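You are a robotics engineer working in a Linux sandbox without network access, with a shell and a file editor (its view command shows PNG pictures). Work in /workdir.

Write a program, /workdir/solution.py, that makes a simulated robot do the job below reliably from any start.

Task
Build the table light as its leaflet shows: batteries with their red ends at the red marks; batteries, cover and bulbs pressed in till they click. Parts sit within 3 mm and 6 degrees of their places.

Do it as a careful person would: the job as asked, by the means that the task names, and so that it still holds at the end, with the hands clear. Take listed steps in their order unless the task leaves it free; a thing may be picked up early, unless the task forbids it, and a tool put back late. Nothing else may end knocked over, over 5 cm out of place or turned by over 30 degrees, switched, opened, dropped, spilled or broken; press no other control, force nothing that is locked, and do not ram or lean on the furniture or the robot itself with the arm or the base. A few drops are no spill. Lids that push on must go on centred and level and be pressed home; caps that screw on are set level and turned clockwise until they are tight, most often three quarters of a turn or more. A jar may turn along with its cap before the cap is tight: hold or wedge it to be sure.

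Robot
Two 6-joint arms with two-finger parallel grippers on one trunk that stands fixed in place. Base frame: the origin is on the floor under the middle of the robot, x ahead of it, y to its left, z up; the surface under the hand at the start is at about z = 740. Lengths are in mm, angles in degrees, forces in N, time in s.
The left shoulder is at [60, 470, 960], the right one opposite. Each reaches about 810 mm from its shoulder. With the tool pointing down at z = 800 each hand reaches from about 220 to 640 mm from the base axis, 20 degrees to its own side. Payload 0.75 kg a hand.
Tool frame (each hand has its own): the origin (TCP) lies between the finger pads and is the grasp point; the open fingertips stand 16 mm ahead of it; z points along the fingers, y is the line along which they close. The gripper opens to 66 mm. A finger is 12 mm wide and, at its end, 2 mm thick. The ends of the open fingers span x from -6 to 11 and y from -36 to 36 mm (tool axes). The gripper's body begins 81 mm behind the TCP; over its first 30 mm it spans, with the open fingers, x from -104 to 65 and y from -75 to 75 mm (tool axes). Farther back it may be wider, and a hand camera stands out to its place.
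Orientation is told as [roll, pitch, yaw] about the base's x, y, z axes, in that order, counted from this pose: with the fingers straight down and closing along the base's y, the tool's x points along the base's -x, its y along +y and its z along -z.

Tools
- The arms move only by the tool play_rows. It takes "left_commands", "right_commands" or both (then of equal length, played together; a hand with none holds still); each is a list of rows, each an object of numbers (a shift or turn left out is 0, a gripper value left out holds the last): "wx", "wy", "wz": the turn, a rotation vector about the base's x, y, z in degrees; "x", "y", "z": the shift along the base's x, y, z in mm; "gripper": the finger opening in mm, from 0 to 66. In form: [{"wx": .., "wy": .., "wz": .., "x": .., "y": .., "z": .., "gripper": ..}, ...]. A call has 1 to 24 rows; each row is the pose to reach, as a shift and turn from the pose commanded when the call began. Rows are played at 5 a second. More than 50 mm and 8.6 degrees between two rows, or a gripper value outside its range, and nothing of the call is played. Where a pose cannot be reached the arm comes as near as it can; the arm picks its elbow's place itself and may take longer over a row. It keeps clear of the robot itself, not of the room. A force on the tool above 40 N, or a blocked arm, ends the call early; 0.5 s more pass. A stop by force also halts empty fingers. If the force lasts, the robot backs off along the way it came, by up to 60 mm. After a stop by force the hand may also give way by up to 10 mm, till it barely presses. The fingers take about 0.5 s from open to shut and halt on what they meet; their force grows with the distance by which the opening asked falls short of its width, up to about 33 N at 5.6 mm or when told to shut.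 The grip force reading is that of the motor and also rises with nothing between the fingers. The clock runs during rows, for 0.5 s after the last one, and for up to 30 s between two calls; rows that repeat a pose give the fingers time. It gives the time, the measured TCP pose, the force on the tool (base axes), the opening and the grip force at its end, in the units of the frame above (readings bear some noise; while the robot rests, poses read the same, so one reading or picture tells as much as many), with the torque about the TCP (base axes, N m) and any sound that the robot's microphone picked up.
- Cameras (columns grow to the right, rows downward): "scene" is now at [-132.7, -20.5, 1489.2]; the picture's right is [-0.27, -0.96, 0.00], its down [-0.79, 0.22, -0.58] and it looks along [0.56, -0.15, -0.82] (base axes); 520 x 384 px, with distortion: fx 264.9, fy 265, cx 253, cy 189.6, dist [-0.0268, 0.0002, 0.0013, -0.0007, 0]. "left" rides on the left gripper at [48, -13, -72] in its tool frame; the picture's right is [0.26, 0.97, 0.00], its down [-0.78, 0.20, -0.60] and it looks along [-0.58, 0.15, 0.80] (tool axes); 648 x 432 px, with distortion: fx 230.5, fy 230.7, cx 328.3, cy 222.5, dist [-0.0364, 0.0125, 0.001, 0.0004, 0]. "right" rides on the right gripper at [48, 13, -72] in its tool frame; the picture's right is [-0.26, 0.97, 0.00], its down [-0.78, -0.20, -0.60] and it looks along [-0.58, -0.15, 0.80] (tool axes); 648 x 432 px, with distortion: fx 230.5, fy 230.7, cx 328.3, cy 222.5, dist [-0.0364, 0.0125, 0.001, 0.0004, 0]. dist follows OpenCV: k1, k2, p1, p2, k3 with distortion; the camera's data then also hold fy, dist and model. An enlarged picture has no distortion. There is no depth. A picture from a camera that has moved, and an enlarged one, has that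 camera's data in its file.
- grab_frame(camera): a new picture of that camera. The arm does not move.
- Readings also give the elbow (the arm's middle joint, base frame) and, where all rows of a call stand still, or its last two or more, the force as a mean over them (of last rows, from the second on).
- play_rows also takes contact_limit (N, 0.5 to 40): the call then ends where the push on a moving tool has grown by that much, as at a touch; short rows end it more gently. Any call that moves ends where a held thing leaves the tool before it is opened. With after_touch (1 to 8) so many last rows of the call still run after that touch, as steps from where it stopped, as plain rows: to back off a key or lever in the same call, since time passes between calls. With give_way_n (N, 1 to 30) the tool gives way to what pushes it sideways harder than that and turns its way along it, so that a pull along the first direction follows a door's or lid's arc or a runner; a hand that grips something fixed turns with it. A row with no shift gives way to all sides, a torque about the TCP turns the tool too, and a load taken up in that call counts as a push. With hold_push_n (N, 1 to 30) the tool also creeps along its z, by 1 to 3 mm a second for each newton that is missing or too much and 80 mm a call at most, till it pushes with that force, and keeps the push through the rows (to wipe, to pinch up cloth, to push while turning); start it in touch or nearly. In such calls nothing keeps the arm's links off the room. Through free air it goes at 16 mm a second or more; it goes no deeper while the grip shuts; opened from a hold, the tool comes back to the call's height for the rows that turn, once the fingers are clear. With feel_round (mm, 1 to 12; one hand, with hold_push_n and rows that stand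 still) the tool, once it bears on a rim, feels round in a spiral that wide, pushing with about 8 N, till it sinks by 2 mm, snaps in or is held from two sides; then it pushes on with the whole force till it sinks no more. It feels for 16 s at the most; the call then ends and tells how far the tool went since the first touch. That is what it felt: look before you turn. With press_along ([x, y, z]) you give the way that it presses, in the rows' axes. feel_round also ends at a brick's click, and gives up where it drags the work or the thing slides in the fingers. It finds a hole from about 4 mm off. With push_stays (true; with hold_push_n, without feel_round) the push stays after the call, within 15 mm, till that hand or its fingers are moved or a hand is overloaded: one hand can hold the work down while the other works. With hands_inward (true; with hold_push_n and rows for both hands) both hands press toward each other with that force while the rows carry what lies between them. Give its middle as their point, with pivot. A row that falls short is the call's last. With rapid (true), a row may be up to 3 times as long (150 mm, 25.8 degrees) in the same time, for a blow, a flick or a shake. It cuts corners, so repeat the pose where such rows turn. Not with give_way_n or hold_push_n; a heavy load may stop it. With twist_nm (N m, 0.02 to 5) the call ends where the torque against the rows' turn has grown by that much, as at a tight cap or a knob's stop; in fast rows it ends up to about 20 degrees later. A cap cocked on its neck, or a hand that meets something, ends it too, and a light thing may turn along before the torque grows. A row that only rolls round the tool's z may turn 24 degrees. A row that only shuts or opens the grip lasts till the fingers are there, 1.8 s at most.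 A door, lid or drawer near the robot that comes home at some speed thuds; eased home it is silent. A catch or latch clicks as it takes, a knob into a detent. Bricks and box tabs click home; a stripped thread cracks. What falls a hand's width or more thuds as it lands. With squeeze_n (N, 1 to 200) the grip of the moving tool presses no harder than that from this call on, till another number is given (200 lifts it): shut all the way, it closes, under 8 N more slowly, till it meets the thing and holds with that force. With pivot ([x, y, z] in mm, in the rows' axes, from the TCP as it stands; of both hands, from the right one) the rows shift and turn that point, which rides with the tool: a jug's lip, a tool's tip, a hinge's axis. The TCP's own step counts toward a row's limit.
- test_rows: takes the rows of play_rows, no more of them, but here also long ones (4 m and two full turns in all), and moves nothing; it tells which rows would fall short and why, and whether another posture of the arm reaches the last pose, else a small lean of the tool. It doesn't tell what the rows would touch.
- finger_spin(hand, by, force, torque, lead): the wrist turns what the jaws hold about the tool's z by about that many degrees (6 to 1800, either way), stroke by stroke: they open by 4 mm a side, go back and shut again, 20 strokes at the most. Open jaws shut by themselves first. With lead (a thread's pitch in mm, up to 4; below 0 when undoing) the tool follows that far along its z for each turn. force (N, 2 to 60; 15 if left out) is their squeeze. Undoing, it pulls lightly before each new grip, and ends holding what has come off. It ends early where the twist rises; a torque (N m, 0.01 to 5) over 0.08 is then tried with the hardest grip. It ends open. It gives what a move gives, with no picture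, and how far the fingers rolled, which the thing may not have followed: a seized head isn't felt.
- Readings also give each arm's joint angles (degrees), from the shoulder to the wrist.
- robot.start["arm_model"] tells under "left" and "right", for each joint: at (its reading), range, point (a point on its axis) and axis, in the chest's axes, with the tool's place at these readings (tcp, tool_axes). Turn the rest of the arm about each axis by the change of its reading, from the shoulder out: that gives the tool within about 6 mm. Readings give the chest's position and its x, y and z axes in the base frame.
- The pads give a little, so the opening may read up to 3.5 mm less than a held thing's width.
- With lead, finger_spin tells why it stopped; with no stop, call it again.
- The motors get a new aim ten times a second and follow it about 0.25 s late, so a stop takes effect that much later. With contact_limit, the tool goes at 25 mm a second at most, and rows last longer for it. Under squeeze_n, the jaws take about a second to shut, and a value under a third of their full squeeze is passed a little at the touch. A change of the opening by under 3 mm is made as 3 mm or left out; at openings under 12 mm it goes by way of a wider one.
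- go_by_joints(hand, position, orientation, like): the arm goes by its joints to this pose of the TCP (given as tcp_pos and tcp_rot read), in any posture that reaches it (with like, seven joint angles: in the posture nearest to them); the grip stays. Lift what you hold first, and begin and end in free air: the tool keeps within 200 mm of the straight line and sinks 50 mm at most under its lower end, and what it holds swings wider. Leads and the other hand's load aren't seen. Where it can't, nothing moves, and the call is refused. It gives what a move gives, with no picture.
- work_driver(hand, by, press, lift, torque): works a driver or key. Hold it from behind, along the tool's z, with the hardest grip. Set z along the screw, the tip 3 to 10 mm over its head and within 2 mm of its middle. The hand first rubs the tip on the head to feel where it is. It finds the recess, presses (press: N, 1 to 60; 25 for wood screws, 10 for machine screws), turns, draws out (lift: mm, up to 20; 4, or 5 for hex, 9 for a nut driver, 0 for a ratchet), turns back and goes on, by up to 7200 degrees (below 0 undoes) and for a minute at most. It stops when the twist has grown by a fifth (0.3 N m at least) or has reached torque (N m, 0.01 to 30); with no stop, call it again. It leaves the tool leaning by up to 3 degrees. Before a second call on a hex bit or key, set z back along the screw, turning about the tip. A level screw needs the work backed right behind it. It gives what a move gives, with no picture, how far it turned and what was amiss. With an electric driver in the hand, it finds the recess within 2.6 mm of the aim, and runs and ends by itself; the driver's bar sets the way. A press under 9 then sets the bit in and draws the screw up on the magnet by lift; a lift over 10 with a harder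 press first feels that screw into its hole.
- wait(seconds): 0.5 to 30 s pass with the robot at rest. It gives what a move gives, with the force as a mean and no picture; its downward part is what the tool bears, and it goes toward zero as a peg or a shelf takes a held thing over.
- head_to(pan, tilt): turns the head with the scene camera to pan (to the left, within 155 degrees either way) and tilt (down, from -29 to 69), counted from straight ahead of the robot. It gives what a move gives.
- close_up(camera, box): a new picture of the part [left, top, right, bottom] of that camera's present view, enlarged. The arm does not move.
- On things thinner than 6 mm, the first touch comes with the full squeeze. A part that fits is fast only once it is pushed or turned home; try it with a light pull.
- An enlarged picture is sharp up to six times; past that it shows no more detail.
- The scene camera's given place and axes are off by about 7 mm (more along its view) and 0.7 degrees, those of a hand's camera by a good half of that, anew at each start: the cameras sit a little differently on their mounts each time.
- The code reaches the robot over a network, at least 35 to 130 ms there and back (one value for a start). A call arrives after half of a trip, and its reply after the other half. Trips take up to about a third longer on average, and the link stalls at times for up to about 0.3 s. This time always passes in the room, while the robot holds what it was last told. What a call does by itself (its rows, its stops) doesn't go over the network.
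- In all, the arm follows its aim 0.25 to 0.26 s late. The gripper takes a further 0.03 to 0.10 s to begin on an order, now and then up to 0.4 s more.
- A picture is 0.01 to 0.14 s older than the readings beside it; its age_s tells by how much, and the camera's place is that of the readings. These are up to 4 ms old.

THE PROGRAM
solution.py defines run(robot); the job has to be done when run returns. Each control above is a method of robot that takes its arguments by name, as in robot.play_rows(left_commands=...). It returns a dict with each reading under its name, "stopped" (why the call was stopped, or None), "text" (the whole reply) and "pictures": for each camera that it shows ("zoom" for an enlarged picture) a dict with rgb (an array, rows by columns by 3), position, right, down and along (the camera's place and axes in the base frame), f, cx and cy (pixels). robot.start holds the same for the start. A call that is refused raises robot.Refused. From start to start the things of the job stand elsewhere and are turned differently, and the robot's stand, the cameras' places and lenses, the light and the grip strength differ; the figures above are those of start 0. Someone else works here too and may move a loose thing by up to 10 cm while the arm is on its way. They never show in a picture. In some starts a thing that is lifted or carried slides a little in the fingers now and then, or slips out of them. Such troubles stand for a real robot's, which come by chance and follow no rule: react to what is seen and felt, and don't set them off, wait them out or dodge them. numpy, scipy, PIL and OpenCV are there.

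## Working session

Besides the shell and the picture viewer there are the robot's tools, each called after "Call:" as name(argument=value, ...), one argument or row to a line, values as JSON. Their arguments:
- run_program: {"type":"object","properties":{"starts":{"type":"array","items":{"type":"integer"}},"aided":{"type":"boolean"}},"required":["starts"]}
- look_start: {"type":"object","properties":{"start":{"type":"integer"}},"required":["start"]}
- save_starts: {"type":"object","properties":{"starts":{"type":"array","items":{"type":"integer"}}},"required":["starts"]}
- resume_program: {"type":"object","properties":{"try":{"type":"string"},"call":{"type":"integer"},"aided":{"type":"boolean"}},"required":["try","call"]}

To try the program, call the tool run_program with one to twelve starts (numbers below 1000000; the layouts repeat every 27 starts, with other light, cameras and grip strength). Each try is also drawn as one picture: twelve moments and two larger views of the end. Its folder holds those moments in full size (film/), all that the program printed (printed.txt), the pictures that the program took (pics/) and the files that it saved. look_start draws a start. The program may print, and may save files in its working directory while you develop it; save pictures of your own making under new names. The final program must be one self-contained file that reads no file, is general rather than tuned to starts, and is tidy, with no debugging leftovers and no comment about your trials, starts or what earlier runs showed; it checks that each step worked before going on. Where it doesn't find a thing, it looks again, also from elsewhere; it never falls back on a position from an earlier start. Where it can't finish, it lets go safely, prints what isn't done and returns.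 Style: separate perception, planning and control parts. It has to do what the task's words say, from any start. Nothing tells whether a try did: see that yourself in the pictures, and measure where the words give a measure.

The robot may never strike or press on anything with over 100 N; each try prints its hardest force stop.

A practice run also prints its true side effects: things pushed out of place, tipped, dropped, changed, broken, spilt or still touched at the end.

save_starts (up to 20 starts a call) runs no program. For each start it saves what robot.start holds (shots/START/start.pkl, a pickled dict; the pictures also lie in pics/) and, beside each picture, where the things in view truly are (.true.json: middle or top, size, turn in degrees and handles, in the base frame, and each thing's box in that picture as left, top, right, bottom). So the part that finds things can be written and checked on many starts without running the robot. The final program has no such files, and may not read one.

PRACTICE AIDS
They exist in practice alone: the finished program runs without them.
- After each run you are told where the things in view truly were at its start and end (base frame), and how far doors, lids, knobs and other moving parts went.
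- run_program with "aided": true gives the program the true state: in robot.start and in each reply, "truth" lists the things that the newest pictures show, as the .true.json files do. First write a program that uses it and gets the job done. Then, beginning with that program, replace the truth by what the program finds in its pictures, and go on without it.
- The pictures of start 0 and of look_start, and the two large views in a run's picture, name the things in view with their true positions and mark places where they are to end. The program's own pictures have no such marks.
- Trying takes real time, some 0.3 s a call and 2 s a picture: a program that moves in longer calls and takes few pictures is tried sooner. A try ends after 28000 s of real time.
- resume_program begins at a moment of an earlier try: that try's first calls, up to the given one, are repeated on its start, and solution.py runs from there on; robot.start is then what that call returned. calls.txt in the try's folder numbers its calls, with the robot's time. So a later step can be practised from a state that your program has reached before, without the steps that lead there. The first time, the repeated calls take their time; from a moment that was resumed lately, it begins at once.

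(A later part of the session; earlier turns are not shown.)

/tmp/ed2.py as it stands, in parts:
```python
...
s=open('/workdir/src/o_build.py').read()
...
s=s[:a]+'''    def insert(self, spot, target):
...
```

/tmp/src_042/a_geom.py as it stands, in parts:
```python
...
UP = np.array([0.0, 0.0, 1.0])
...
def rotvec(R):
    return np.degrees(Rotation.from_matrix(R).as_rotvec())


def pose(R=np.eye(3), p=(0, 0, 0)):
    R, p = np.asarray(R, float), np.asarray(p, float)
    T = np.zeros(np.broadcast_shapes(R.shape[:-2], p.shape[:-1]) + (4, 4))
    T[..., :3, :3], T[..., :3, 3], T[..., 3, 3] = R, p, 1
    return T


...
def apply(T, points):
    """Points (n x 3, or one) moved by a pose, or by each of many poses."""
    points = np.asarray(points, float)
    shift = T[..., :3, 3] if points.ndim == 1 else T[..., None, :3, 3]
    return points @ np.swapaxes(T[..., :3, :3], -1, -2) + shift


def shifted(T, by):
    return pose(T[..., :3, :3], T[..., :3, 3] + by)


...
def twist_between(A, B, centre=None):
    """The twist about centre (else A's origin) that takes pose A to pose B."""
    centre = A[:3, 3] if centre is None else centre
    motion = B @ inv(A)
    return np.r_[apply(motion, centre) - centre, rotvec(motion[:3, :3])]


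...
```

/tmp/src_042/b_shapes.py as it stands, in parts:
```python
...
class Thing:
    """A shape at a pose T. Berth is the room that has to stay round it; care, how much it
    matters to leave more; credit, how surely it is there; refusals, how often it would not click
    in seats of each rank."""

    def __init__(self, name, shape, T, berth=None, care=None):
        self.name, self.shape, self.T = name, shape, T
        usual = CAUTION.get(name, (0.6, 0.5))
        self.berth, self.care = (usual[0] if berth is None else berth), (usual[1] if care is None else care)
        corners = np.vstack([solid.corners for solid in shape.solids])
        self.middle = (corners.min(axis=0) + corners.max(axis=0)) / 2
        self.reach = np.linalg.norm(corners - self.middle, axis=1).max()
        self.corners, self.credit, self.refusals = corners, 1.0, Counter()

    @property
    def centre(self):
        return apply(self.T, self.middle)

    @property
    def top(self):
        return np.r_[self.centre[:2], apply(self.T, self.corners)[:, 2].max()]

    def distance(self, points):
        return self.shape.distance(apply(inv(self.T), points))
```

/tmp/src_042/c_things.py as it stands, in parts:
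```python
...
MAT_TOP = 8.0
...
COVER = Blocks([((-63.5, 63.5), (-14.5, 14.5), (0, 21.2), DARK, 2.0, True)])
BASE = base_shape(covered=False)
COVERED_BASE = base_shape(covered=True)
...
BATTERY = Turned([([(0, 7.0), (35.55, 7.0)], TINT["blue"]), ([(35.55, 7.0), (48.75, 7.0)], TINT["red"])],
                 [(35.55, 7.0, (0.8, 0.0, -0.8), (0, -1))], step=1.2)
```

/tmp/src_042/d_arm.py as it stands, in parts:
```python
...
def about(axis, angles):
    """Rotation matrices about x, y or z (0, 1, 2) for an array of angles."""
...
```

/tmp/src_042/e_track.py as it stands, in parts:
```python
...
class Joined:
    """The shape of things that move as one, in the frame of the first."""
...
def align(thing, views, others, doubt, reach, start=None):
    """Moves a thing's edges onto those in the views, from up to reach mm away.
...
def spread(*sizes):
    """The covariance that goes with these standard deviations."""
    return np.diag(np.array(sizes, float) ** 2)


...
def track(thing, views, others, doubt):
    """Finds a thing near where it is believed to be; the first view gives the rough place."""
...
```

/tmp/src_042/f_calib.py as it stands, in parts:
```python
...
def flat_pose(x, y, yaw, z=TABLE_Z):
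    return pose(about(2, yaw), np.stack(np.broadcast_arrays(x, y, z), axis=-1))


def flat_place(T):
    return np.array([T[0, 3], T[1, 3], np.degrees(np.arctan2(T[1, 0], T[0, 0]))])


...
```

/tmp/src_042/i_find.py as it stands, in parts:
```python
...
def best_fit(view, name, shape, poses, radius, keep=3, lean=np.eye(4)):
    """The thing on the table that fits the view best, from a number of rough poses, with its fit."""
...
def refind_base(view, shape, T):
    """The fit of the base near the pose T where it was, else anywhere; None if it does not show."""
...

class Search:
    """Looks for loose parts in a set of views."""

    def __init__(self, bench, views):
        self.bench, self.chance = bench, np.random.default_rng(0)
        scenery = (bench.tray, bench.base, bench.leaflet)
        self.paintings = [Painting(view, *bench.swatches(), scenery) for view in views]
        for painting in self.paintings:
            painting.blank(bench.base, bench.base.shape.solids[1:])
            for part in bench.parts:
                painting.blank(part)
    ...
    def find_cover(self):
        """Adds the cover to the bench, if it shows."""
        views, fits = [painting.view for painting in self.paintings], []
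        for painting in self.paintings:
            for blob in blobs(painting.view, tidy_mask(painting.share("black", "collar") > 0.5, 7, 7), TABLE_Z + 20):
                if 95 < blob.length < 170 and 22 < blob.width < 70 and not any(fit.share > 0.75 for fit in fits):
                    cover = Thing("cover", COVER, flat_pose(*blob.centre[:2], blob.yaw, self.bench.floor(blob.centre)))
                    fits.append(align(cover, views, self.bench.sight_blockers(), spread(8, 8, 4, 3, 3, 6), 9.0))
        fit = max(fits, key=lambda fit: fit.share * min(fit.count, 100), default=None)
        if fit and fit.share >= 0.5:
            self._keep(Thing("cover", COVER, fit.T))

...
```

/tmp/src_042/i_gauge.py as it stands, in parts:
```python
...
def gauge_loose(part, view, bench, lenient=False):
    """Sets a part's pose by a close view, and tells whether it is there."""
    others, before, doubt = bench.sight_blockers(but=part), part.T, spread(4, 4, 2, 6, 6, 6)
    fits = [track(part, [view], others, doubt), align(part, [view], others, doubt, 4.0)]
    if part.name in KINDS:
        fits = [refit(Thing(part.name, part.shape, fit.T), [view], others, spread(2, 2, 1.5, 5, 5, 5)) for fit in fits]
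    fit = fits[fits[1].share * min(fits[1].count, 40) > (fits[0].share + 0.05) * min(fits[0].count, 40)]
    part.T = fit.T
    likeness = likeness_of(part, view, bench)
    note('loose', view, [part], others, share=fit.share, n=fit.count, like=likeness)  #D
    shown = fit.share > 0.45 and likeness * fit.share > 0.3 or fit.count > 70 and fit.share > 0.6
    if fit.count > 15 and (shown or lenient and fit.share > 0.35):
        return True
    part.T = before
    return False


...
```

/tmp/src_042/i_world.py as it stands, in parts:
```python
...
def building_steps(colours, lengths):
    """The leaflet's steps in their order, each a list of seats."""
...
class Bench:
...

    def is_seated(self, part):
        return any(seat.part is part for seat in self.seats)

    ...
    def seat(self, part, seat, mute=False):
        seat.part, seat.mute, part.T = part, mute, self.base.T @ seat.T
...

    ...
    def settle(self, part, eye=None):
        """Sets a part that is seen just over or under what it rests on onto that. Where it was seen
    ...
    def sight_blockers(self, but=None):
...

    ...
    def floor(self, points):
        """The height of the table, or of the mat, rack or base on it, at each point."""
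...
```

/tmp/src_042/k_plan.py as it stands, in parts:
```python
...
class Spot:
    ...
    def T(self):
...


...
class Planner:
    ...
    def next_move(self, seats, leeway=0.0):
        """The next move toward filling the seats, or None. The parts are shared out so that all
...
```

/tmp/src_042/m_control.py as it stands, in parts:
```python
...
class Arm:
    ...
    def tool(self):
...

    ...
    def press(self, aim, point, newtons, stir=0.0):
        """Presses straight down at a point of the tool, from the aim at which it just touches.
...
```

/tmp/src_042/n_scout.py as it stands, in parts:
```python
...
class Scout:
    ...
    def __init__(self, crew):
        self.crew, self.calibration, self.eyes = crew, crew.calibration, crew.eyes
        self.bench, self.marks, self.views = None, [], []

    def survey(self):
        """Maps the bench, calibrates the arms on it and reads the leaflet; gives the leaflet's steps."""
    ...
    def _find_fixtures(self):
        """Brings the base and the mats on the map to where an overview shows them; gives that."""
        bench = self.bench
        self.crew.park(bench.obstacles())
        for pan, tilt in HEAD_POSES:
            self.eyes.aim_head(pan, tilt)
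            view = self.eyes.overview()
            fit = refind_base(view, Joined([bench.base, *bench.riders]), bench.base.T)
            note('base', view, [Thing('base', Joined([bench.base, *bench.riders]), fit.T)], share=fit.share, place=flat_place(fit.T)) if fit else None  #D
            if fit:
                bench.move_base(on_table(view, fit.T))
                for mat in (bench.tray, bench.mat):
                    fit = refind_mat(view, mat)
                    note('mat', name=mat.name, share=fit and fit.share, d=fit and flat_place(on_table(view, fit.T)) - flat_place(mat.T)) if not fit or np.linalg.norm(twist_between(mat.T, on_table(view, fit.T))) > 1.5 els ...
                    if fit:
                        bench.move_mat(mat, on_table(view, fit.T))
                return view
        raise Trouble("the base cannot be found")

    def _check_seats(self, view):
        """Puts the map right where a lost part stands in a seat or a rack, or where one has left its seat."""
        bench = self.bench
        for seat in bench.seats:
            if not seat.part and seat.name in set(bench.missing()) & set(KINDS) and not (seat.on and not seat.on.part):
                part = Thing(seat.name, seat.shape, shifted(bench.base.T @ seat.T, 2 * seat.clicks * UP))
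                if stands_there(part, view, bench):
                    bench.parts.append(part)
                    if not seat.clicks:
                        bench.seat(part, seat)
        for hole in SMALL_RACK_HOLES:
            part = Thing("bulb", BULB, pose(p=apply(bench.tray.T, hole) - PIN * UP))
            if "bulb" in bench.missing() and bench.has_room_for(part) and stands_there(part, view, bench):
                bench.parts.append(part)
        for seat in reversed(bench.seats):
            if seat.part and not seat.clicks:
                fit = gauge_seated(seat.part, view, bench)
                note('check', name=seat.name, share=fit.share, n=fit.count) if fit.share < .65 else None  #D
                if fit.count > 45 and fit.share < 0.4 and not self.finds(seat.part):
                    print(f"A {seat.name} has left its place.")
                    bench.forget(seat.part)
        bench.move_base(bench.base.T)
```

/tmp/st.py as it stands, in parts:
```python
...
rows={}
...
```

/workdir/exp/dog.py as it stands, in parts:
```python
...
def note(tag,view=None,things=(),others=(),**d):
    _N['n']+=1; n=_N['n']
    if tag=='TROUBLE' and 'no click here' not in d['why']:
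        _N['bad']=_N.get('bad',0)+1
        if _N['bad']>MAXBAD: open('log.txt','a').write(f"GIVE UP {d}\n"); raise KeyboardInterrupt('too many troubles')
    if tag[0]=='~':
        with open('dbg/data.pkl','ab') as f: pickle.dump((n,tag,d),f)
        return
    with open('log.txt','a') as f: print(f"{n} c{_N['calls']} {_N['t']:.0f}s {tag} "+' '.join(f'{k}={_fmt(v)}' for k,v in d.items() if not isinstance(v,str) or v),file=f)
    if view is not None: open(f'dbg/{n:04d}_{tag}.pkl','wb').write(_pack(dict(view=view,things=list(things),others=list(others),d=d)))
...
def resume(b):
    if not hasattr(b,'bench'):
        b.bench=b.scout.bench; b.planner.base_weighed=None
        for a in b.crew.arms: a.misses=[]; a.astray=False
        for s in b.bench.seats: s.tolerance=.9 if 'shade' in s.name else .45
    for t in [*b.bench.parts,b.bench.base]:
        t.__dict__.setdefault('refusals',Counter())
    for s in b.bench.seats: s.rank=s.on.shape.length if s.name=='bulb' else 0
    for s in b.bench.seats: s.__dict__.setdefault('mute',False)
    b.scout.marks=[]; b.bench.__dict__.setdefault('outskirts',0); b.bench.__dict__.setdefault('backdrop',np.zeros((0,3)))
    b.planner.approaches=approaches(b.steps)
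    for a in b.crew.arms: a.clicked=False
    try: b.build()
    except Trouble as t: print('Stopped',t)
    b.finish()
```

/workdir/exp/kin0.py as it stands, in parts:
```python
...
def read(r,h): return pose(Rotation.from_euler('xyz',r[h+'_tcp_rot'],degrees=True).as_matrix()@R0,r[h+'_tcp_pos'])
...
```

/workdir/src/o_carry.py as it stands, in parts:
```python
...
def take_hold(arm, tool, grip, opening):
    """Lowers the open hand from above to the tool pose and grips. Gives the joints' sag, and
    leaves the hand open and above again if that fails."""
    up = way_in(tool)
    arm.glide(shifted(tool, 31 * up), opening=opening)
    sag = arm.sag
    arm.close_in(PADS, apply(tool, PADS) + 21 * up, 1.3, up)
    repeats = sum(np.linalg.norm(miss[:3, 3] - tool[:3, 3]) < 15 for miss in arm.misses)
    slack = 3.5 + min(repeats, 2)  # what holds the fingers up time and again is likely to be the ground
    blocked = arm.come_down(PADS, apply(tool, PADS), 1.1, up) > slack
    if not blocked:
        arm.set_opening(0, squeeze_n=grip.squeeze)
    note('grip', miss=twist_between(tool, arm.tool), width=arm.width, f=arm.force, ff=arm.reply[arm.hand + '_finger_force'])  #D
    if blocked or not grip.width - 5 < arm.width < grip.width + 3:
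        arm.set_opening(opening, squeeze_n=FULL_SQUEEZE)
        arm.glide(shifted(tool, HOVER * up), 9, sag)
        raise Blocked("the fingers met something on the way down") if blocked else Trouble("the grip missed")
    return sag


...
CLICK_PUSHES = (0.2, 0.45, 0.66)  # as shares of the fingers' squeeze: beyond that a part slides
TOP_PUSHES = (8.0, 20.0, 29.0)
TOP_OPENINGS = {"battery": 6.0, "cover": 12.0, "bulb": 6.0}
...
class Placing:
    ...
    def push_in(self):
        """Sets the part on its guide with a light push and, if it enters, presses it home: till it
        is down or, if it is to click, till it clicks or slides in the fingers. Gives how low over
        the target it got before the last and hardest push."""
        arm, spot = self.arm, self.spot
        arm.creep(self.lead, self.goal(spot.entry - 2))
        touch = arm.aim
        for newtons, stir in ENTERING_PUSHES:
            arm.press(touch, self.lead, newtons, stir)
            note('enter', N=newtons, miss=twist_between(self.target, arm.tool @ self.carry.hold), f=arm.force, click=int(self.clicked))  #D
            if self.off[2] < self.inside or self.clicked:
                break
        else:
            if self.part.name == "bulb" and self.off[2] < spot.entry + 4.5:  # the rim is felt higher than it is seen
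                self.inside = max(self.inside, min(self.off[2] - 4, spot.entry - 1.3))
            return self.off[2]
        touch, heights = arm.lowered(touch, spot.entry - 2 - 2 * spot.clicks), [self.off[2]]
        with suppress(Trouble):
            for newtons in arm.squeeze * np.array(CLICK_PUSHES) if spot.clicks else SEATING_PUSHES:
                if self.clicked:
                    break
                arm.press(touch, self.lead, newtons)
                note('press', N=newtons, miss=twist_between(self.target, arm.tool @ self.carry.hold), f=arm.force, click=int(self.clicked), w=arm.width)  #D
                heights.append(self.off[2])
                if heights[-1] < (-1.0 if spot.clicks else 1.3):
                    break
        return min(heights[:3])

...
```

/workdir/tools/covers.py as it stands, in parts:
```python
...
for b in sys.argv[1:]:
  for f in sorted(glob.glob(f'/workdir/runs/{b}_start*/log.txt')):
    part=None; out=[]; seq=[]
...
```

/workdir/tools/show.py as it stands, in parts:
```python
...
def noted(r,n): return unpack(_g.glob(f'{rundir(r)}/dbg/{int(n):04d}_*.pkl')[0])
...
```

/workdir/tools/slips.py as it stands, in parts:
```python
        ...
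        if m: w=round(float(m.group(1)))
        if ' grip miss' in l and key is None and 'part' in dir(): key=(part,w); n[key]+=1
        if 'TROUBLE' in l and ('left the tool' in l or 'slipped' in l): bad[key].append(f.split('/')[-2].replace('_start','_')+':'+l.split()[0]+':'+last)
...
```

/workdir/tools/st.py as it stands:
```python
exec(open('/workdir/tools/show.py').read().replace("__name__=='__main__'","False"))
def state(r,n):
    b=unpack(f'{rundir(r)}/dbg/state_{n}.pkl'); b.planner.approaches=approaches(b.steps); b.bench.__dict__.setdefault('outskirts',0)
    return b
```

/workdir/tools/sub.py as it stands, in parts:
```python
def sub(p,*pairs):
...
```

View /workdir/v/a.png

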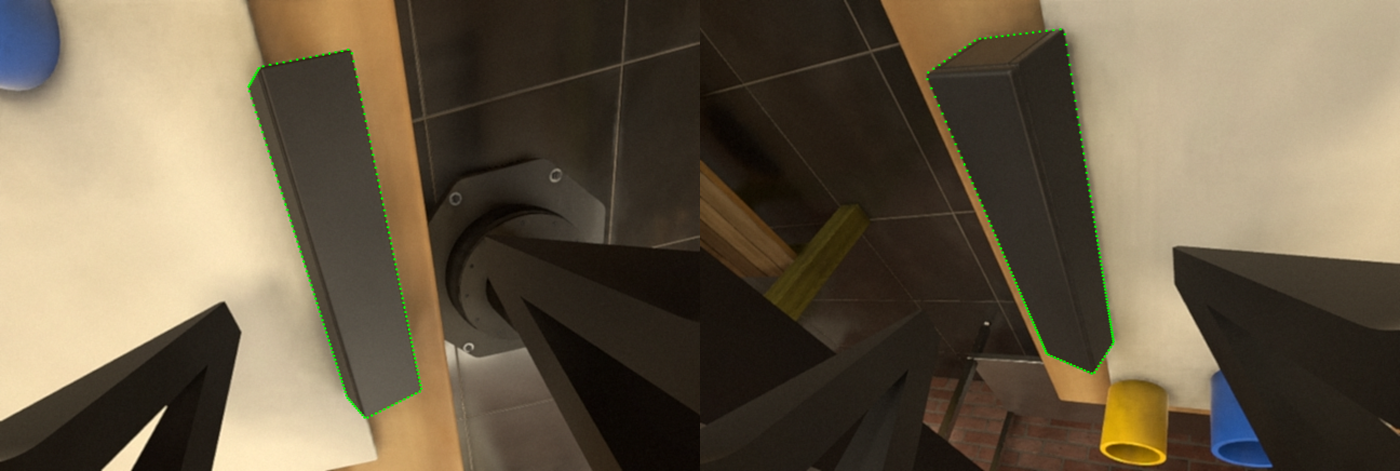

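```bash
cd /workdir; cat > /tmp/c2.py <<'E'
exec(open('/workdir/tools/st.py').read())
import re
steps=building_steps(('red','yellow','green','purple','blue'),[60.,80.,100.,80.,60.])
for run in sorted(_g.glob('/workdir/runs/043_start*'))[:12]:
    L=open(run+'/log.txt').read().split('\n'); r=run.split('/')[-1]
    i=[k for k,l in enumerate(L) if 'MOVE part=cover' in l][0]
    before=[l for l in L[:i] if ' base share' in l][-1]
    j=[k for k,l in enumerate(L) if 'MOVE part=stem' in l]
    after=[l for l in L[i:j[0]] if ' base share' in l][-1:] if j else []
    out=[]
    for tag,l in [('open',before)]+[('cov',a) for a in after]:
        D=noted(r,l.split()[0]); v=D['view']; T=D['things'][0].T
        base=Thing('base',BASE,T); bats=[Thing('battery',BATTERY,T@s.T) for s in steps[0]]
        cover=Thing('cover',COVER,shifted(T@steps[1][0].T,2*UP))
        f1=best_fit(v,'base',Joined([base,*bats]),[flat_pose(*flat_place(T))],30,2)[1]
        f2=best_fit(v,'base',COVERED_BASE,[flat_pose(*flat_place(T))],30,2)[1]
        g=align(cover,[v],[Thing('base',BASE,T)],spread(1.5,1.5,1.5,1,1,1),3.0)
        out.append(f"{tag}: open {f1 and round(f1.share,2)} covered {f2 and round(f2.share,2)} cover {g.share:.2f}")
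    print(r,' | '.join(out))
E
python3 /tmp/c2.py; sed -n 275,307p src/k_plan.py
```

```text
043_start200 open: open 0.9 covered 0.75 cover 0.63 | cov: open None covered 0.93 cover 0.99
043_start210 open: open 0.84 covered 0.65 cover 0.42
043_start212 open: open 0.91 covered 0.74 cover 0.54 | cov: open None covered 0.88 cover 0.94
043_start213 open: open 0.84 covered 0.68 cover 0.44 | cov: open None covered 0.77 cover 0.66
043_start214 open: open 0.88 covered 0.69 cover 0.43 | cov: open None covered 0.85 cover 0.88
043_start215 open: open 0.88 covered 0.7 cover 0.52 | cov: open None covered 0.77 cover 0.68
043_start216 open: open 0.85 covered 0.67 cover 0.40 | cov: open None covered 0.79 cover 0.76
043_start217 open: open 0.85 covered 0.69 cover 0.39 | cov: open None covered 0.87 cover 0.98
043_start218 open: open 0.89 covered 0.73 cover 0.41 | cov: open 0.58 covered 0.79 cover 0.63
043_start219 open: open 0.88 covered 0.76 cover 0.51
043_start220 open: open 0.83 covered 0.66 cover 0.44 | cov: open None covered 0.89 cover 1.00
043_start221 open: open 0.87 covered 0.7 cover 0.32 | cov: open 0.56 covered 0.93 cover 1.00
        """The cheapest move, from each arm's picks and what each grip in each arm costs further on."""
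        grips = grips_for(part)
        costs = np.array([pick.costs for pick in picks]) + onward + [grip.cost for grip in grips]
        a, g = np.unravel_index(costs.argmin(), costs.shape)
        return Move(costs[a, g], self.arms[a], part, grips[g], picks[a].tools[g], picks[a].openings[g], spot,
                    onward)

    def revised(self, move):
        """The move, suited to where its part is now seen; it keeps its grip if it can."""
        options = []
        for leeway, step in ((0.0, 10), (0.0, 2.5), (2.5, 2.5)):
            picks = self.picks(move.part, leeway, step)
            for pick in picks:
                change = [np.linalg.norm(twist_between(move.tool, T)) for T in pick.tools]
                pick.costs += 0.02 * np.minimum(change, 50) + 0.6 * leeway
            options.append(self._move(move.part, picks, move.onward, move.spot))
            if options[-1].cost < move.cost + 1.5:
                break
        return min((option for option in options if np.isfinite(option.cost)), key=lambda o: o.cost, default=None)

    def easing(self, move):
        """A level shift of the pick, as far as the grip allows one, that keeps the fingers from
        what they pass on their way down."""
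        across = unit(move.tool[:3, 1] * [1, 1, 0])
        play = np.clip((move.opening - move.grip.width) / 2 - 1.5, 0, 3)
        shifts = np.array([a * play * across + b * np.cross(UP, across)
                           for a in np.linspace(-1, 1, 5) for b in np.linspace(-3.6, 3.6, 7)])
        ways = shifts[:, None] + np.array([3, 7, 13, 20])[:, None] * way_in(move.tool)
        room = arm_gaps(move.arm, move.arm.posture_for(shifted(move.tool, ways.reshape(-1, 3))), move.opening,
                        self.bench.obstacles(but=move.part)).reshape(len(shifts), -1).min(axis=1)
        note('~easing', room=room[17], best=room.max())  #D
        return shifts[(np.minimum(room, 4) - 0.35 * np.linalg.norm(shifts, axis=1)).argmax()]
```

```bash
cd /workdir; cat > tools/blocked.py <<'E'
"""blocked.py BATCH...: troubles with the lines before them"""
import sys,glob,re
for b in sys.argv[1:]:
  for f in sorted(glob.glob(f'/workdir/runs/{b}_start*/log.txt')):
    part=None; prev=''; ins=''
    for l in open(f):
        m=re.search(r'MOVE part=(\S+ ?\S*) at=(\[[^\]]*\])',l)
        if m: part=m.group(1)[:7]+m.group(2); ins=''
        m=re.search(r'inspect .*(grip=.* open=\S+)',l)
        if m: ins=m.group(1)
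        if 'topfrom' in l: ins='RETAKE'
        if 'TROUBLE' in l and ('met something' in l or 'grip missed' in l):
            g=re.search(r'miss=\[(\S+ \S+ \S+).*width=(\S+) f=(\[[^\]]*\])',prev)
            print(f.split('/')[-2].replace('start',''),l.split()[0],'B' if 'met' in l else 'M',part,ins,g and g.groups())
        if ' grip miss' in l: prev=l
E
python3 tools/blocked.py 035 036 037 043 | cut -c1-170; for b in 035 036 037 043; do cat runs/${b}_start*/log.txt | grep TROUBLE | sed 's/.*why=//' | cut -c1-70; done | sort | uniq -c | sort -rn
```

```text
035_75 248 M stem[645 156 778] grip=[0.0 -35 0.0] w=39.00 open=51.00 ('1.9 -1.0 0.5', '0.00', '[-3.7 4.1 1.9]')
035_78 134 B battery[399 119 774] grip=[0.0 120 0.0] w=14.00 open=26.00 ('0.8 2.5 4.4', '25.50', '[0.3 -0.8 9.8]')
035_78 157 B battery[411 121 775] grip=[-0.0 -120 -0.0] w=14.00 open=26.00 ('-0.2 1.7 4.9', '25.50', '[2.0 1.9 9.2]')
035_78 178 B battery[411 123 775] grip=[0.0 120 0.0] w=14.00 open=26.00 ('1.2 2.4 4.6', '25.50', '[0.0 -0.9 8.3]')
035_78 200 B battery[410 121 775] grip=[-0.0 -120 -0.0] w=14.00 open=26.00 ('2.7 3.8 5.1', '25.50', '[-2.3 -2.7 6.6]')
035_81 916 B bulb[509 27 755] grip=[0.0 -70 0.0] w=15.00 open=27.00 ('1.8 0.6 5.0', '26.70', '[-9.5 -9.2 0.6]')
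035_99 118 B battery[675 149 755] grip=[0.0 -80 0.0] w=14.00 open=17.00 ('-1.2 -1.6 4.7', '16.50', '[-10.5 4.0 5.5]')
035_99 140 B battery[676 149 755] grip=[0.0 -70 0.0] w=14.00 open=20.00 ('1.7 -2.6 6.6', '19.80', '[-8.6 4.8 5.5]')
036_103 263 B stem[379 183 770] grip=[0.0 -50 0.0] w=39.00 open=51.00 ('1.7 2.4 5.8', '51.00', '[-3.2 -7.8 2.9]')
036_114 825 B bulb[598 213 748] grip=[0.0 -62 0.0] w=15.00 open=27.00 ('-0.3 -0.1 4.8', '26.20', '[-2.7 0.0 7.3]')
036_126 172 B battery[676 150 754] grip=[0.0 60 0.0] w=14.00 open=20.00 ('1.4 -1.1 4.1', '19.60', '[-8.0 3.7 12.3]')
037_117 107 B battery[457 331 757] grip=[-0.0 -90 -0.0] w=14.00 open=26.00 ('2.1 0.6 4.0', '24.70', '[3.0 1.0 9.3]')
037_118 695 B bulb[409 90 756] grip=[0.0 -80 0.0] w=15.00 open=27.00 ('-0.0 0.8 6.5', '26.50', '[-2.6 2.0 11.4]')
037_127 388 B stem[686 330 780] grip=[0.0 -25 0.0] w=39.00 open=51.00 ('4.3 -0.5 4.2', '51.00', '[5.0 0.0 -0.6]')
043_210 202 B cover[331 -282 753] grip=[0.0 9.0 0.0] w=29.00 open=41.00 ('2.2 -0.1 3.9', '40.00', '[3.8 0.7 13.8]')
043_210 327 M cover[460 -458 753] grip=[0.0 18.0 0.0] w=29.00 open=41.00 ('4.0 1.3 1.4', '0.00', '[-2.1 0.6 1.7]')
043_212 126 B battery[635 191 755] grip=[-0.0 -120 -0.0] w=14.00 open=26.00 ('2.7 0.9 3.2', '25.40', '[1.9 0.5 8.5]')
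043_212 639 B bulb[564 223 756] grip=[0.0 -45 0.0] w=15.00 open=27.00 ('1.9 0.4 5.4', '27.00', '[7.2 0.3 7.3]')
043_212 659 B bulb[563 222 755] grip=[0.0 70 0.0] w=15.00 open=18.00 ('-0.4 1.4 6.5', '18.30', '[4.7 -0.4 10.7]')
043_212 964 B bulb[563 223 755] grip=[0.0 -62 0.0] w=15.00 open=21.00 ('0.7 1.1 8.4', '21.70', '[-8.7 5.7 10.0]')
043_213 200 B battery[429 180 774] grip=[0.0 -50 0.0] w=14.00 open=26.00 ('1.2 -1.0 3.7', '25.30', '[-4.4 5.9 9.0]')
043_213 303 B stem[472 22 770] grip=[0.0 -25 0.0] w=39.00 open=51.00 ('2.7 2.5 4.4', '51.00', '[-2.9 -3.0 2.1]')
043_213 1173 B bulb[350 93 756] grip=[0.0 -62 0.0] w=15.00 open=18.00 ('-2.1 -0.5 3.7', '18.20', '[-4.0 2.0 9.2]')
043_215 704 B bulb[517 390 756] grip=[0.0 -55 0.0] w=15.00 open=27.00 ('0.5 0.4 3.5', '27.40', '[0.9 -3.0 11.1]')
043_216 623 B bulb[402 64 775] grip=[0.0 -55 0.0] w=15.00 open=27.00 ('2.2 -1.3 3.8', '26.70', '[-1.1 0.4 2.0]')
043_216 909 B bulb[400 64 774] grip=[0.0 60 0.0] w=15.00 open=27.00 ('3.7 -2.9 4.9', '26.70', '[-4.5 3.2 1.9]')
043_219 348 B cover[644 -225 759] RETAKE ('0.3 2.1 3.9', '43.20', '[-6.9 -9.6 2.1]')
    135 bulb: no click here, so it is tried elsewhere
     25 the fingers met something on the way down
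     16 stem: not found where it was
     15 UPSET no way is found to bring a bulb to its place
      9 base: not found where it was
      6 the left arm stopped: stopped in row 7 (left hand): the held thing lef
      4 UPSET the base cannot be found
      3 the left arm stopped: stopped in row 5 (left hand): the held thing lef
      3 UPSET no way is found to bring a cover to its place
      2 the right arm stopped: stopped in row 6 (right hand): the held thing l
      2 the grip missed
      2 stem: it does not go in
      2 red shade: not found where it was
      2 bulb: not found where it was
      2 bulb: it cannot be put there as it sits in the fingers
      1 yellow shade: it cannot be put there as it sits in the fingers
      1 the left arm stopped: stopped in row 4 (left hand): the held thing lef
      1 the left arm stopped: stopped in row 2 (left hand): the force on the t
      1 stem: out of reach where it is
      1 stem: it is of another length
      1 purple shade: not found where it was
      1 green shade: not found where it was
      1 cover: not found where it was
      1 cover: it slipped out of the fingers
      1 bulb: it gave way under the fingers
      1 bulb: it does not go in
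      1 battery: not found where it was
      1 battery: it does not go in
```

```bash
cd /workdir
cat tools/build.sh tools/final.sh; grep -n "class Thing" -A22 src/b_shapes.py
python3 - <<'E'
exec(open('/workdir/tools/sub.py').read())
sub('src/i_find.py',
('''class Search:
    """Looks for loose parts in a set of views."""
''','''def leanings(cover, bench):
    """The cover as it would lie about there if it leaned either way over the edge of a mat, if one is near."""
    level = flat_pose(*flat_place(cover.T))
    ground = bench.floor(apply(level, cover.corners * (1, 1.8, 1)))
    covers = []
    for roll in (-22.0, 22.0) if np.ptp(ground) == MAT_TOP else ():
        T = level @ pose(about(0, roll))
        corners = apply(T, cover.corners)
        shift = np.r_[(cover.centre - corners.mean(axis=0))[:2], ground.min() - corners[:, 2].min()]
        covers.append(Thing("cover", COVER, shifted(T, shift)))
    return covers


class Search:
    """Looks for loose parts in a set of views."""
'''),
('''        views, fits = [painting.view for painting in self.paintings], []
''','''        bench, views, fits = self.bench, [painting.view for painting in self.paintings], []
'''),
('''                    cover = Thing("cover", COVER, flat_pose(*blob.centre[:2], blob.yaw, self.bench.floor(blob.centre)))
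                    fits.append(align(cover, views, self.bench.sight_blockers(), spread(8, 8, 4, 3, 3, 6), 9.0))
''','''                    cover = Thing("cover", COVER, flat_pose(*blob.centre[:2], blob.yaw, bench.floor(blob.centre)))
                    fits += [align(each, views, bench.sight_blockers(), spread(8, 8, 4, 3, 3, 6), 9.0)
                             for each in (cover, *leanings(cover, bench))]
'''))
sub('src/i_gauge.py',
('''    fit = fits[fits[1].share * min(fits[1].count, 40) > (fits[0].share + 0.05) * min(fits[0].count, 40)]
''','''    elif part.name == "cover":
        fits += [track(leaning, [view], others, doubt) for leaning in leanings(part, bench)]
    fit = max(fits, key=lambda fit: (fit.share + 0.05 * (fit is fits[0])) * min(fit.count, 40))
'''))
sub('src/n_scout.py',
('''        self.bench, self.marks, self.views = None, [], []
''','''        self.bench, self.marks, self.views = None, [], []
        self.cover_rests = False  # whether the last overview showed the cover on the holder, not yet clicked
'''),
('''            fit = refind_base(view, Joined([bench.base, *bench.riders]), bench.base.T)
''','''            fit = self._fit_base(view)
'''),
('''    def _check_seats(self, view):
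        """Puts the map right where a lost part stands in a seat or a rack, or where one has left its seat."""
        bench = self.bench
''','''    def _fit_base(self, view):
        """The fit of the base with what is seated on it, or with the cover if that is due and shows there."""
        bench, self.cover_rests = self.bench, False
        fit = refind_base(view, Joined([bench.base, *bench.riders]), bench.base.T)
        if (fit is None or fit.share < 0.7) and bench.due and bench.due.name == "cover":
            covered = refind_base(view, COVERED_BASE, bench.base.T)
            self.cover_rests = covered is not None and covered.share > 0.7
            return covered if self.cover_rests else fit
        return fit

    def _check_seats(self, view):
        """Puts the map right where a lost part stands in a seat or a rack, or where one has left its seat."""
        bench = self.bench
        if self.cover_rests:
            bench.parts = [part for part in bench.parts if part.name != "cover"]
            bench.parts.append(Thing("cover", COVER, shifted(bench.base.T @ bench.due.T, 2 * UP)))
'''))
sub('src/i_world.py',
('''    def is_seated(self, part):
''','''    @property
    def due(self):
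        """The first seat in the leaflet's order that is not filled, or None."""
        return next((seat for seat in self.seats if seat.part is None), None)

    def is_seated(self, part):
'''))
E
python3 - <<'E'
exec(open('/workdir/tools/sub.py').read())
sub('/workdir/src/o_carry.py',
('''                arm.press(touch, self.lead, newtons)
                note('press',''','''                if self.part.name == "cover" and len(heights) == 3 and heights[-1] > 1.5:
                    arm.press(touch, self.lead, *LEDGE_PUSH)
                    note('stir', miss=twist_between(self.target, arm.tool @ self.carry.hold), f=arm.force, click=int(self.clicked))  #D
                arm.press(touch, self.lead, newtons)
                note('press','''),
('''TOP_PUSHES = (8.0''','''LEDGE_PUSH = (2.5, 8.0)  # stirs a cover off the rim of the holder's floor
TOP_PUSHES = (8.0'''))
E
```

```text
#!/bin/sh
# build.sh [LIMIT seconds] [state file to resume from] [extra file]: sources + practice harness -> solution.py
cd /workdir; (cat src/*.py; echo "MAXBAD=${MAXBAD:-6}; LIMIT=${1:-2400}; RESUME='$2'"; cat exp/dog.py $3) > solution.py; python3 -m py_compile solution.py
#!/bin/sh
# final.sh [out]: sources without practice lines -> solution.py
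cd /workdir; cat src/*.py | grep -v '#D$' > ${1:-solution.py}; python3 -m py_compile ${1:-solution.py}
203:class Thing:
204-    """A shape at a pose T. Berth is the room that has to stay round it; care, how much it
205-    matters to leave more; credit, how surely it is there; refusals, how often it would not click
206-    in seats of each rank."""
207-
208-    def __init__(self, name, shape, T, berth=None, care=None):
209-        self.name, self.shape, self.T = name, shape, T
210-        usual = CAUTION.get(name, (0.6, 0.5))
211-        self.berth, self.care = (usual[0] if berth is None else berth), (usual[1] if care is None else care)
212-        corners = np.vstack([solid.corners for solid in shape.solids])
213-        self.middle = (corners.min(axis=0) + corners.max(axis=0)) / 2
214-        self.reach = np.linalg.norm(corners - self.middle, axis=1).max()
215-        self.corners, self.credit, self.refusals = corners, 1.0, Counter()
216-
217-    @property
218-    def centre(self):
219-        return apply(self.T, self.middle)
220-
221-    @property
222-    def top(self):
223-        return np.r_[self.centre[:2], apply(self.T, self.corners)[:, 2].max()]
224-
225-    def distance(self, points):Traceback (most recent call last):
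  File "<stdin>", line 2, in <module>
  File "<string>", line 2, in sub
FileNotFoundError: [Errno 2] No such file or directory: '/workdir//workdir/src/o_carry.py'
```

```bash
cd /workdir; python3 - <<'E'
exec(open('/workdir/tools/sub.py').read())
sub('src/o_carry.py',
('''                arm.press(touch, self.lead, newtons)
                note('press',''','''                if self.part.name == "cover" and len(heights) == 3 and heights[-1] > 1.5:
                    arm.press(touch, self.lead, *LEDGE_PUSH)
                    note('stir', miss=twist_between(self.target, arm.tool @ self.carry.hold), f=arm.force, click=int(self.clicked))  #D
                arm.press(touch, self.lead, newtons)
                note('press','''),
('''TOP_PUSHES = (8.0''','''LEDGE_PUSH = (2.5, 8.0)  # stirs a cover off the rim of the holder's floor
TOP_PUSHES = (8.0'''))
sub('exp/dog.py',("    b.scout.marks=[];","    b.scout.__dict__.setdefault('cover_rests',False)\n    b.scout.marks=[];"),
("    if tag[0]=='~':","    if tag=='MOVE' and d['part']==globals().get('STOP_AT'): raise KeyboardInterrupt('stop at '+d['part'])\n    if tag[0]=='~':"))
E
cat > /tmp/c3.py <<'E'
exec(open('/workdir/tools/st.py').read())
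import time
b=state('043_210',186); bench=b.bench
cov=[p for p in bench.parts if p.name=='cover'][0]
def tell(t): return t.centre.round(1),rotvec(flat_pose(*flat_place(t.T))[:3,:3].T@t.T[:3,:3]).round(1)
T0=cov.T
for n in (207,190):
    cov.T=T0; v=noted('043_210',n)['view']; print(gauge_loose(cov,v,bench),tell(cov))
print(bench.settle(cov,v.eye),tell(cov))
m=b.planner.next_move(b.steps[1]); print(m and (m.cost,m.arm.hand,m.opening,m.tool.round(2),m.spot.seat))
bench.parts.remove(cov); print(len(b.scout.views)); t0=time.time(); Search(bench,b.scout.views).find_cover(); print(tell(bench.parts[-1]),time.time()-t0)
E
python3 /tmp/c3.py
```

```text
True (array([ 332.1, -283. ,  755.4]), array([-22. ,  -0.2,  -0. ]))
True (array([ 332.7, -284. ,  755.6]), array([-22.7,  -0.5,  -0.1]))
-0.19636883052498888 (array([ 332.7, -284. ,  755.9]), array([-22.7,  -0.5,  -0.1]))
(np.float64(1.0783351642369539), 'right', np.float64(41.0), array([[  -0.11,   -0.92,    0.37,  328.81],
       [  -0.95,   -0.  ,   -0.3 , -278.03],
       [   0.28,   -0.39,   -0.88,  765.12],
       [   0.  ,    0.  ,    0.  ,    1.  ]]), <__main__.Seat object at 0x7fc28d7cca50>)
13
(array([ 331.7, -282.7,  754.4]), array([-22.7,  -0.1,  -0. ])) 1.1836440563201904
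```

```bash
cd /workdir; echo "STOP_AT='stem'" > /tmp/stop.py; MAXBAD=6 tools/build.sh 1500 /workdir/runs/043_start219/dbg/state_156.pkl /tmp/stop.py
```

```text
(no output)
```

Call:
resume_program(
  try="043_start219",
  call=156,
  aided=true,
)

```text
start 219: the program ran to its end; ended at 269 s after 73 calls; force stops 0; side effects: none; picture: runs/044_start219/film.png
truly, at the start (base frame, mm): table light base middle [558.0, 10.0, 761.0], turned -179.0 degrees; short stem middle [571.0, 351.0, 778.0], turned 93.0 degrees; red shade middle [398.0, -278.0, 768.0], turned -132.0 degrees; medium stem middle [328.0, 446.0, 780.0], turned 69.0 degrees; yellow shade middle [651.0, -137.0, 768.0], turned 14.0 degrees; tall stem middle [325.0, 321.0, 790.0], turned 150.0 degrees; green shade middle [465.0, -274.0, 768.0], turned -100.0 degrees; medium stem middle [409.0, 215.0, 789.0], turned 92.0 degrees; purple shade middle [526.0, -114.0, 768.0], turned 21.0 degrees; short stem middle [420.0, 152.0, 758.0], turned -14.0 degrees; blue shade middle [394.0, -142.0, 768.0], turned -32.0 degrees; push-in bulb middle [675.0, 391.0, 755.0], turned -49.0 degrees; push-in bulb middle [586.0, 227.0, 755.0], turned -77.0 degrees; push-in bulb middle [558.0, 414.0, 755.0], turned -124.0 degrees; push-in bulb middle [649.0, 336.0, 755.0], turned 153.0 degrees; push-in bulb middle [512.0, 218.0, 755.0], turned 127.0 degrees
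truly, at the end (base frame, mm): table light base middle [500.0, 15.0, 761.0], turned -174.0 degrees; short stem middle [572.0, 351.0, 778.0], turned 93.0 degrees; red shade middle [398.0, -278.0, 768.0], turned -132.0 degrees; medium stem middle [328.0, 446.0, 780.0], turned 69.0 degrees; yellow shade middle [651.0, -137.0, 768.0], turned 14.0 degrees; tall stem middle [325.0, 321.0, 790.0], turned 150.0 degrees; green shade middle [465.0, -274.0, 768.0], turned -100.0 degrees; medium stem middle [409.0, 215.0, 789.0], turned 92.0 degrees; purple shade middle [526.0, -114.0, 768.0], turned 21.0 degrees; short stem middle [420.0, 152.0, 758.0], turned -15.0 degrees; blue shade middle [394.0, -142.0, 768.0], turned -32.0 degrees; push-in bulb middle [676.0, 391.0, 755.0], turned -48.0 degrees; push-in bulb middle [586.0, 227.0, 755.0], turned -82.0 degrees; push-in bulb middle [558.0, 414.0, 755.0], turned -128.0 degrees; push-in bulb middle [650.0, 336.0, 755.0], turned 160.0 degrees; push-in bulb middle [512.0, 218.0, 755.0], turned 132.0 degrees
the fingers met something on the way down
stop at stem
```

```bash
cd /workdir; grep -v " close \| held \| guide " runs/044_start219/log.txt | cut -c1-150
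```

```text
1 c156 0s MOVE part=cover at=[644 -225 759] arm=right cost=2.69 to=[497 46 770] seat=True
4 c158 200s loose share=0.77 n=174 like=1.00
5 c158 200s inspect d=[2.2 -3.2 -0.3 -14.8 -8.8 0.0] over=0.00 grip=[0.0 -36 0.0] w=29.00 open=41.00 cost=5.06
19 c170 214s grip miss=[1.8 1.5 4.9 0.8 -1.9 -0.1] width=40.50 f=[0.0 1.7 10.5] ff=0.00
20 c172 217s TROUBLE why=the fingers met something on the way down
21 c183 220s base share=0.88 place=[500.3 19.2 -173.5]
22 c183 220s MOVE part=cover at=[645 -228 757] arm=right cost=4.12 to=[497 46 770] seat=True
25 c185 225s loose share=0.95 n=174 like=1.00
26 c185 225s inspect d=[-0.1 1.5 2.3 16.6 9.5 -0.2] over=0.43 grip=[0.0 -36 0.0] w=29.00 open=41.00 cost=3.36
40 c197 239s grip miss=[1.6 -0.9 -0.2 0.1 -0.6 0.3] width=28.20 f=[-6.1 -2.1 2.1] ff=27.20
58 c211 254s lined miss=[0.2 -0.0 19.2 -1.1 0.7 0.1] f=[-6.1 -7.8 0.2] q=[56.5 67.3 32.2 -30 61.6 60]
60 c213 256s enter N=3.00 miss=[-1.8 -1.3 6.5 -0.8 1.0 0.2] f=[-2.9 -4.3 0.5] click=0
61 c214 258s press N=5.40 miss=[-1.0 -0.2 2.2 -0.7 0.7 0.4] f=[0.7 1.4 3.3] click=0 w=28.20
62 c215 259s heard what=snap
63 c215 259s press N=12.15 miss=[-0.5 -0.0 0.9 -0.7 0.6 0.3] f=[-4.3 -5.1 10.8] click=1 w=28.20
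64 c229 268s base share=0.93 place=[502.5 19.3 -173.6]
```

```bash
cd /workdir; cat > /tmp/c4.py <<'E'
exec(open('/workdir/tools/st.py').read())
import re
def tell(T): return rotvec(flat_pose(*flat_place(T))[:3,:3].T@T[:3,:3]).round(0)[:2]
for run in sorted(sum([_g.glob(f'/workdir/runs/{b}_start*') for b in ('035','036','037','043','044')],[])):
    L=open(run+'/log.txt').read().split('\n'); r=run.split('/')[-1]
    for i,l in enumerate(L):
        if 'MOVE part=cover' not in l: continue
        c=int(l.split()[1][1:]); ls=[x for x in L[i:i+4] if ' loose ' in x]
        sts=[int(f.split('_')[-1][:-4]) for f in _g.glob(run+'/dbg/state_*.pkl')]
        if not ls or not _g.glob(f"{run}/dbg/{int(ls[0].split()[0]):04d}_*"): continue
        try: b=state(r,c if c in sts else max(s for s in sts if s<=c)) if sts and min(sts)<=c else state('043_219',156)
        except Exception as e: print(r,e); continue
        covs=[p for p in b.bench.parts if p.name=='cover']
        if not covs: continue
        cov=covs[0]; D=noted(r,ls[0].split()[0]); v=D['view']; others=D['others']; doubt=spread(4,4,2,6,6,6)
        fits=[track(cov,[v],others,doubt),align(cov,[v],others,doubt,4.0)]+[track(t,[v],others,doubt) for t in leanings(cov,b.bench)]
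        def gap(T): c=apply(T,cov.corners); return (c[:,2]-b.bench.floor(c)).min().round()
        if len(fits)>2 or min(f.share for f in fits)<.85: print(r,ls[0].split()[0],tell(cov.T),' | '.join(f'{f.share:.2f} {tell(f.T)} {gap(f.T)}' for f in fits))
E
python3 /tmp/c4.py; W=750 python3 tools/show.py 043_219 152 044_219 4
```

```text
035_start104 154 [-1. -0.] 0.99 [-0.  0.] 2.0 | 0.99 [-0.  0.] 2.0 | 0.96 [-5.  1.] 0.0 | 0.93 [13.  1.] -3.0
035_start75 154 [-0. -0.] 0.83 [-3. -1.] -5.0 | 0.75 [11. -1.] -7.0 | 1.00 [-23.  -0.] -0.0 | 0.75 [12. -1.] -7.0
035_start76 193 [0. 0.] 0.93 [0. 0.] 2.0 | 0.93 [0. 0.] 2.0 | 0.75 [-9.  1.] 1.0 | 0.93 [2. 0.] 1.0
035_start91 175 [3. 4.] 0.74 [6. 4.] 0.0 | 0.74 [6. 4.] 0.0 | 0.67 [-23.   3.] -4.0 | 0.70 [29.  2.] -6.0
035_start99 216 [-2. -0.] 0.89 [-0. -1.] 1.0 | 0.89 [-0. -1.] 1.0 | 0.88 [-7. -1.] -5.0 | 0.83 [14. -1.] -6.0
036_start102 176 [-3.  0.] 0.82 [-2.  0.] 0.0 | 0.82 [-2.  0.] 0.0 | 1.00 [-22.  -0.] 0.0 | 0.70 [18. -0.] -1.0
036_start103 159 [0. 0.] 0.99 [ 0. -0.] 1.0 | 0.99 [ 0. -0.] 1.0 | 0.84 [-19.  -0.] -5.0 | 0.76 [24. -0.] -9.0
036_start105 244 [1. 0.] 0.76 [ 1. -1.] -1.0 | 0.77 [ 1. -1.] -1.0
036_start109 136 [-1. -0.] 0.97 [-0. -0.] -0.0 | 0.97 [-0. -0.] -0.0 | 0.89 [-15.   0.] -6.0 | 0.98 [ 0. -1.] -1.0
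036_start114 162 [ 0. -0.] 1.00 [0. 0.] 0.0 | 1.00 [0. 0.] 0.0 | 0.89 [-14.   0.] -4.0 | 1.00 [ 1. -0.] 0.0
036_start121 335 [-14.   2.] 0.82 [-12.   2.] 0.0 | 0.82 [-12.   2.] 0.0 | 0.78 [-17.   2.] -0.0 | 0.51 [20. -3.] -11.0
036_start126 226 [-1.  1.] 0.88 [ 0. -0.] 2.0 | 0.88 [ 0. -0.] 2.0 | 0.71 [-11.  -6.] -13.0 | 0.80 [18. -1.] -7.0
037_start116 138 [-0. -0.] 1.00 [-1.  0.] 1.0 | 1.00 [-1.  0.] 1.0 | 0.86 [-13.  -0.] -4.0 | 0.88 [ 5. -0.] -2.0
037_start117 183 [1. 0.] 0.97 [-0.  0.] 3.0 | 0.97 [-0.  0.] 3.0 | 0.77 [-16.   0.] -6.0 | 0.80 [8. 0.] -5.0
037_start118 146 [5. 4.] 0.72 [6. 4.] 1.0 | 0.72 [6. 4.] 1.0 | 0.63 [-22.   2.] -4.0 | 0.61 [27.  1.] -6.0
037_start122 145 [-10.   4.] 0.95 [-12.   4.] 1.0 | 0.95 [-12.   4.] 1.0 | 0.90 [-24.   4.] -3.0 | 0.36 [21.  2.] -6.0
037_start123 151 [-0.  0.] 1.00 [0. 0.] 2.0 | 1.00 [0. 0.] 2.0 | 0.81 [-19.   0.] -6.0 | 1.00 [ 1. -0.] 0.0
037_start125 146 [0. 0.] 1.00 [ 0. -0.] 2.0 | 1.00 [ 0. -0.] 2.0 | 0.86 [-4. -0.] -2.0 | 0.81 [16. -0.] -5.0
037_start130 197 [0. 0.] 0.99 [ 0. -0.] 1.0 | 0.99 [ 0. -0.] 1.0 | 0.77 [-35.  -0.] -7.0 | 0.75 [31. -0.] -11.0
043_start210 190 [ 5. -0.] 0.76 [18. -0.] -7.0 | 0.76 [18. -0.] -7.0 | 1.00 [-23.  -1.] -0.0 | 0.76 [18. -1.] -8.0
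043_start210 207 [18. -0.] 0.48 [14. -4.] -6.0 | 0.37 [15.  2.] -4.0 | 1.00 [-22.  -0.] -0.0 | 0.44 [22. -4.] -8.0
043_start210 336 [-1. -1.] 0.32 [-2.  4.] 0.0 | 0.37 [-2.  3.] 2.0
043_start212 178 [-1.  0.] 0.99 [ 0. -0.] 2.0 | 0.99 [ 0. -0.] 2.0 | 0.89 [-2.  0.] -1.0 | 0.88 [15. -0.] -3.0
043_start217 140 [ 0. -0.] 1.00 [0. 0.] 1.0 | 1.00 [0. 0.] 1.0 | 0.91 [-15.   0.] -5.0 | 0.98 [4. 0.] -1.0
043_start219 152 [-1.  0.] 0.75 [-0. -0.] 1.0 | 0.75 [-0. -0.] 1.0 | 0.76 [-18.   0.] -5.0 | 0.70 [24.  0.] -10.0
044_start219 4 [-1.  0.] 0.70 [ 0. -0.] 1.0 | 0.70 [ 0. -0.] 1.0 | 0.77 [-18.   0.] -5.0 | 0.70 [28.  0.] -10.0
044_start219 25 [-18.   0.] 0.43 [-20.  -1.] -6.0 | 0.44 [-15.  -1.] -6.0 | 0.71 [-19.  -0.] -9.0 | 0.95 [ 1. -0.] 1.0
```

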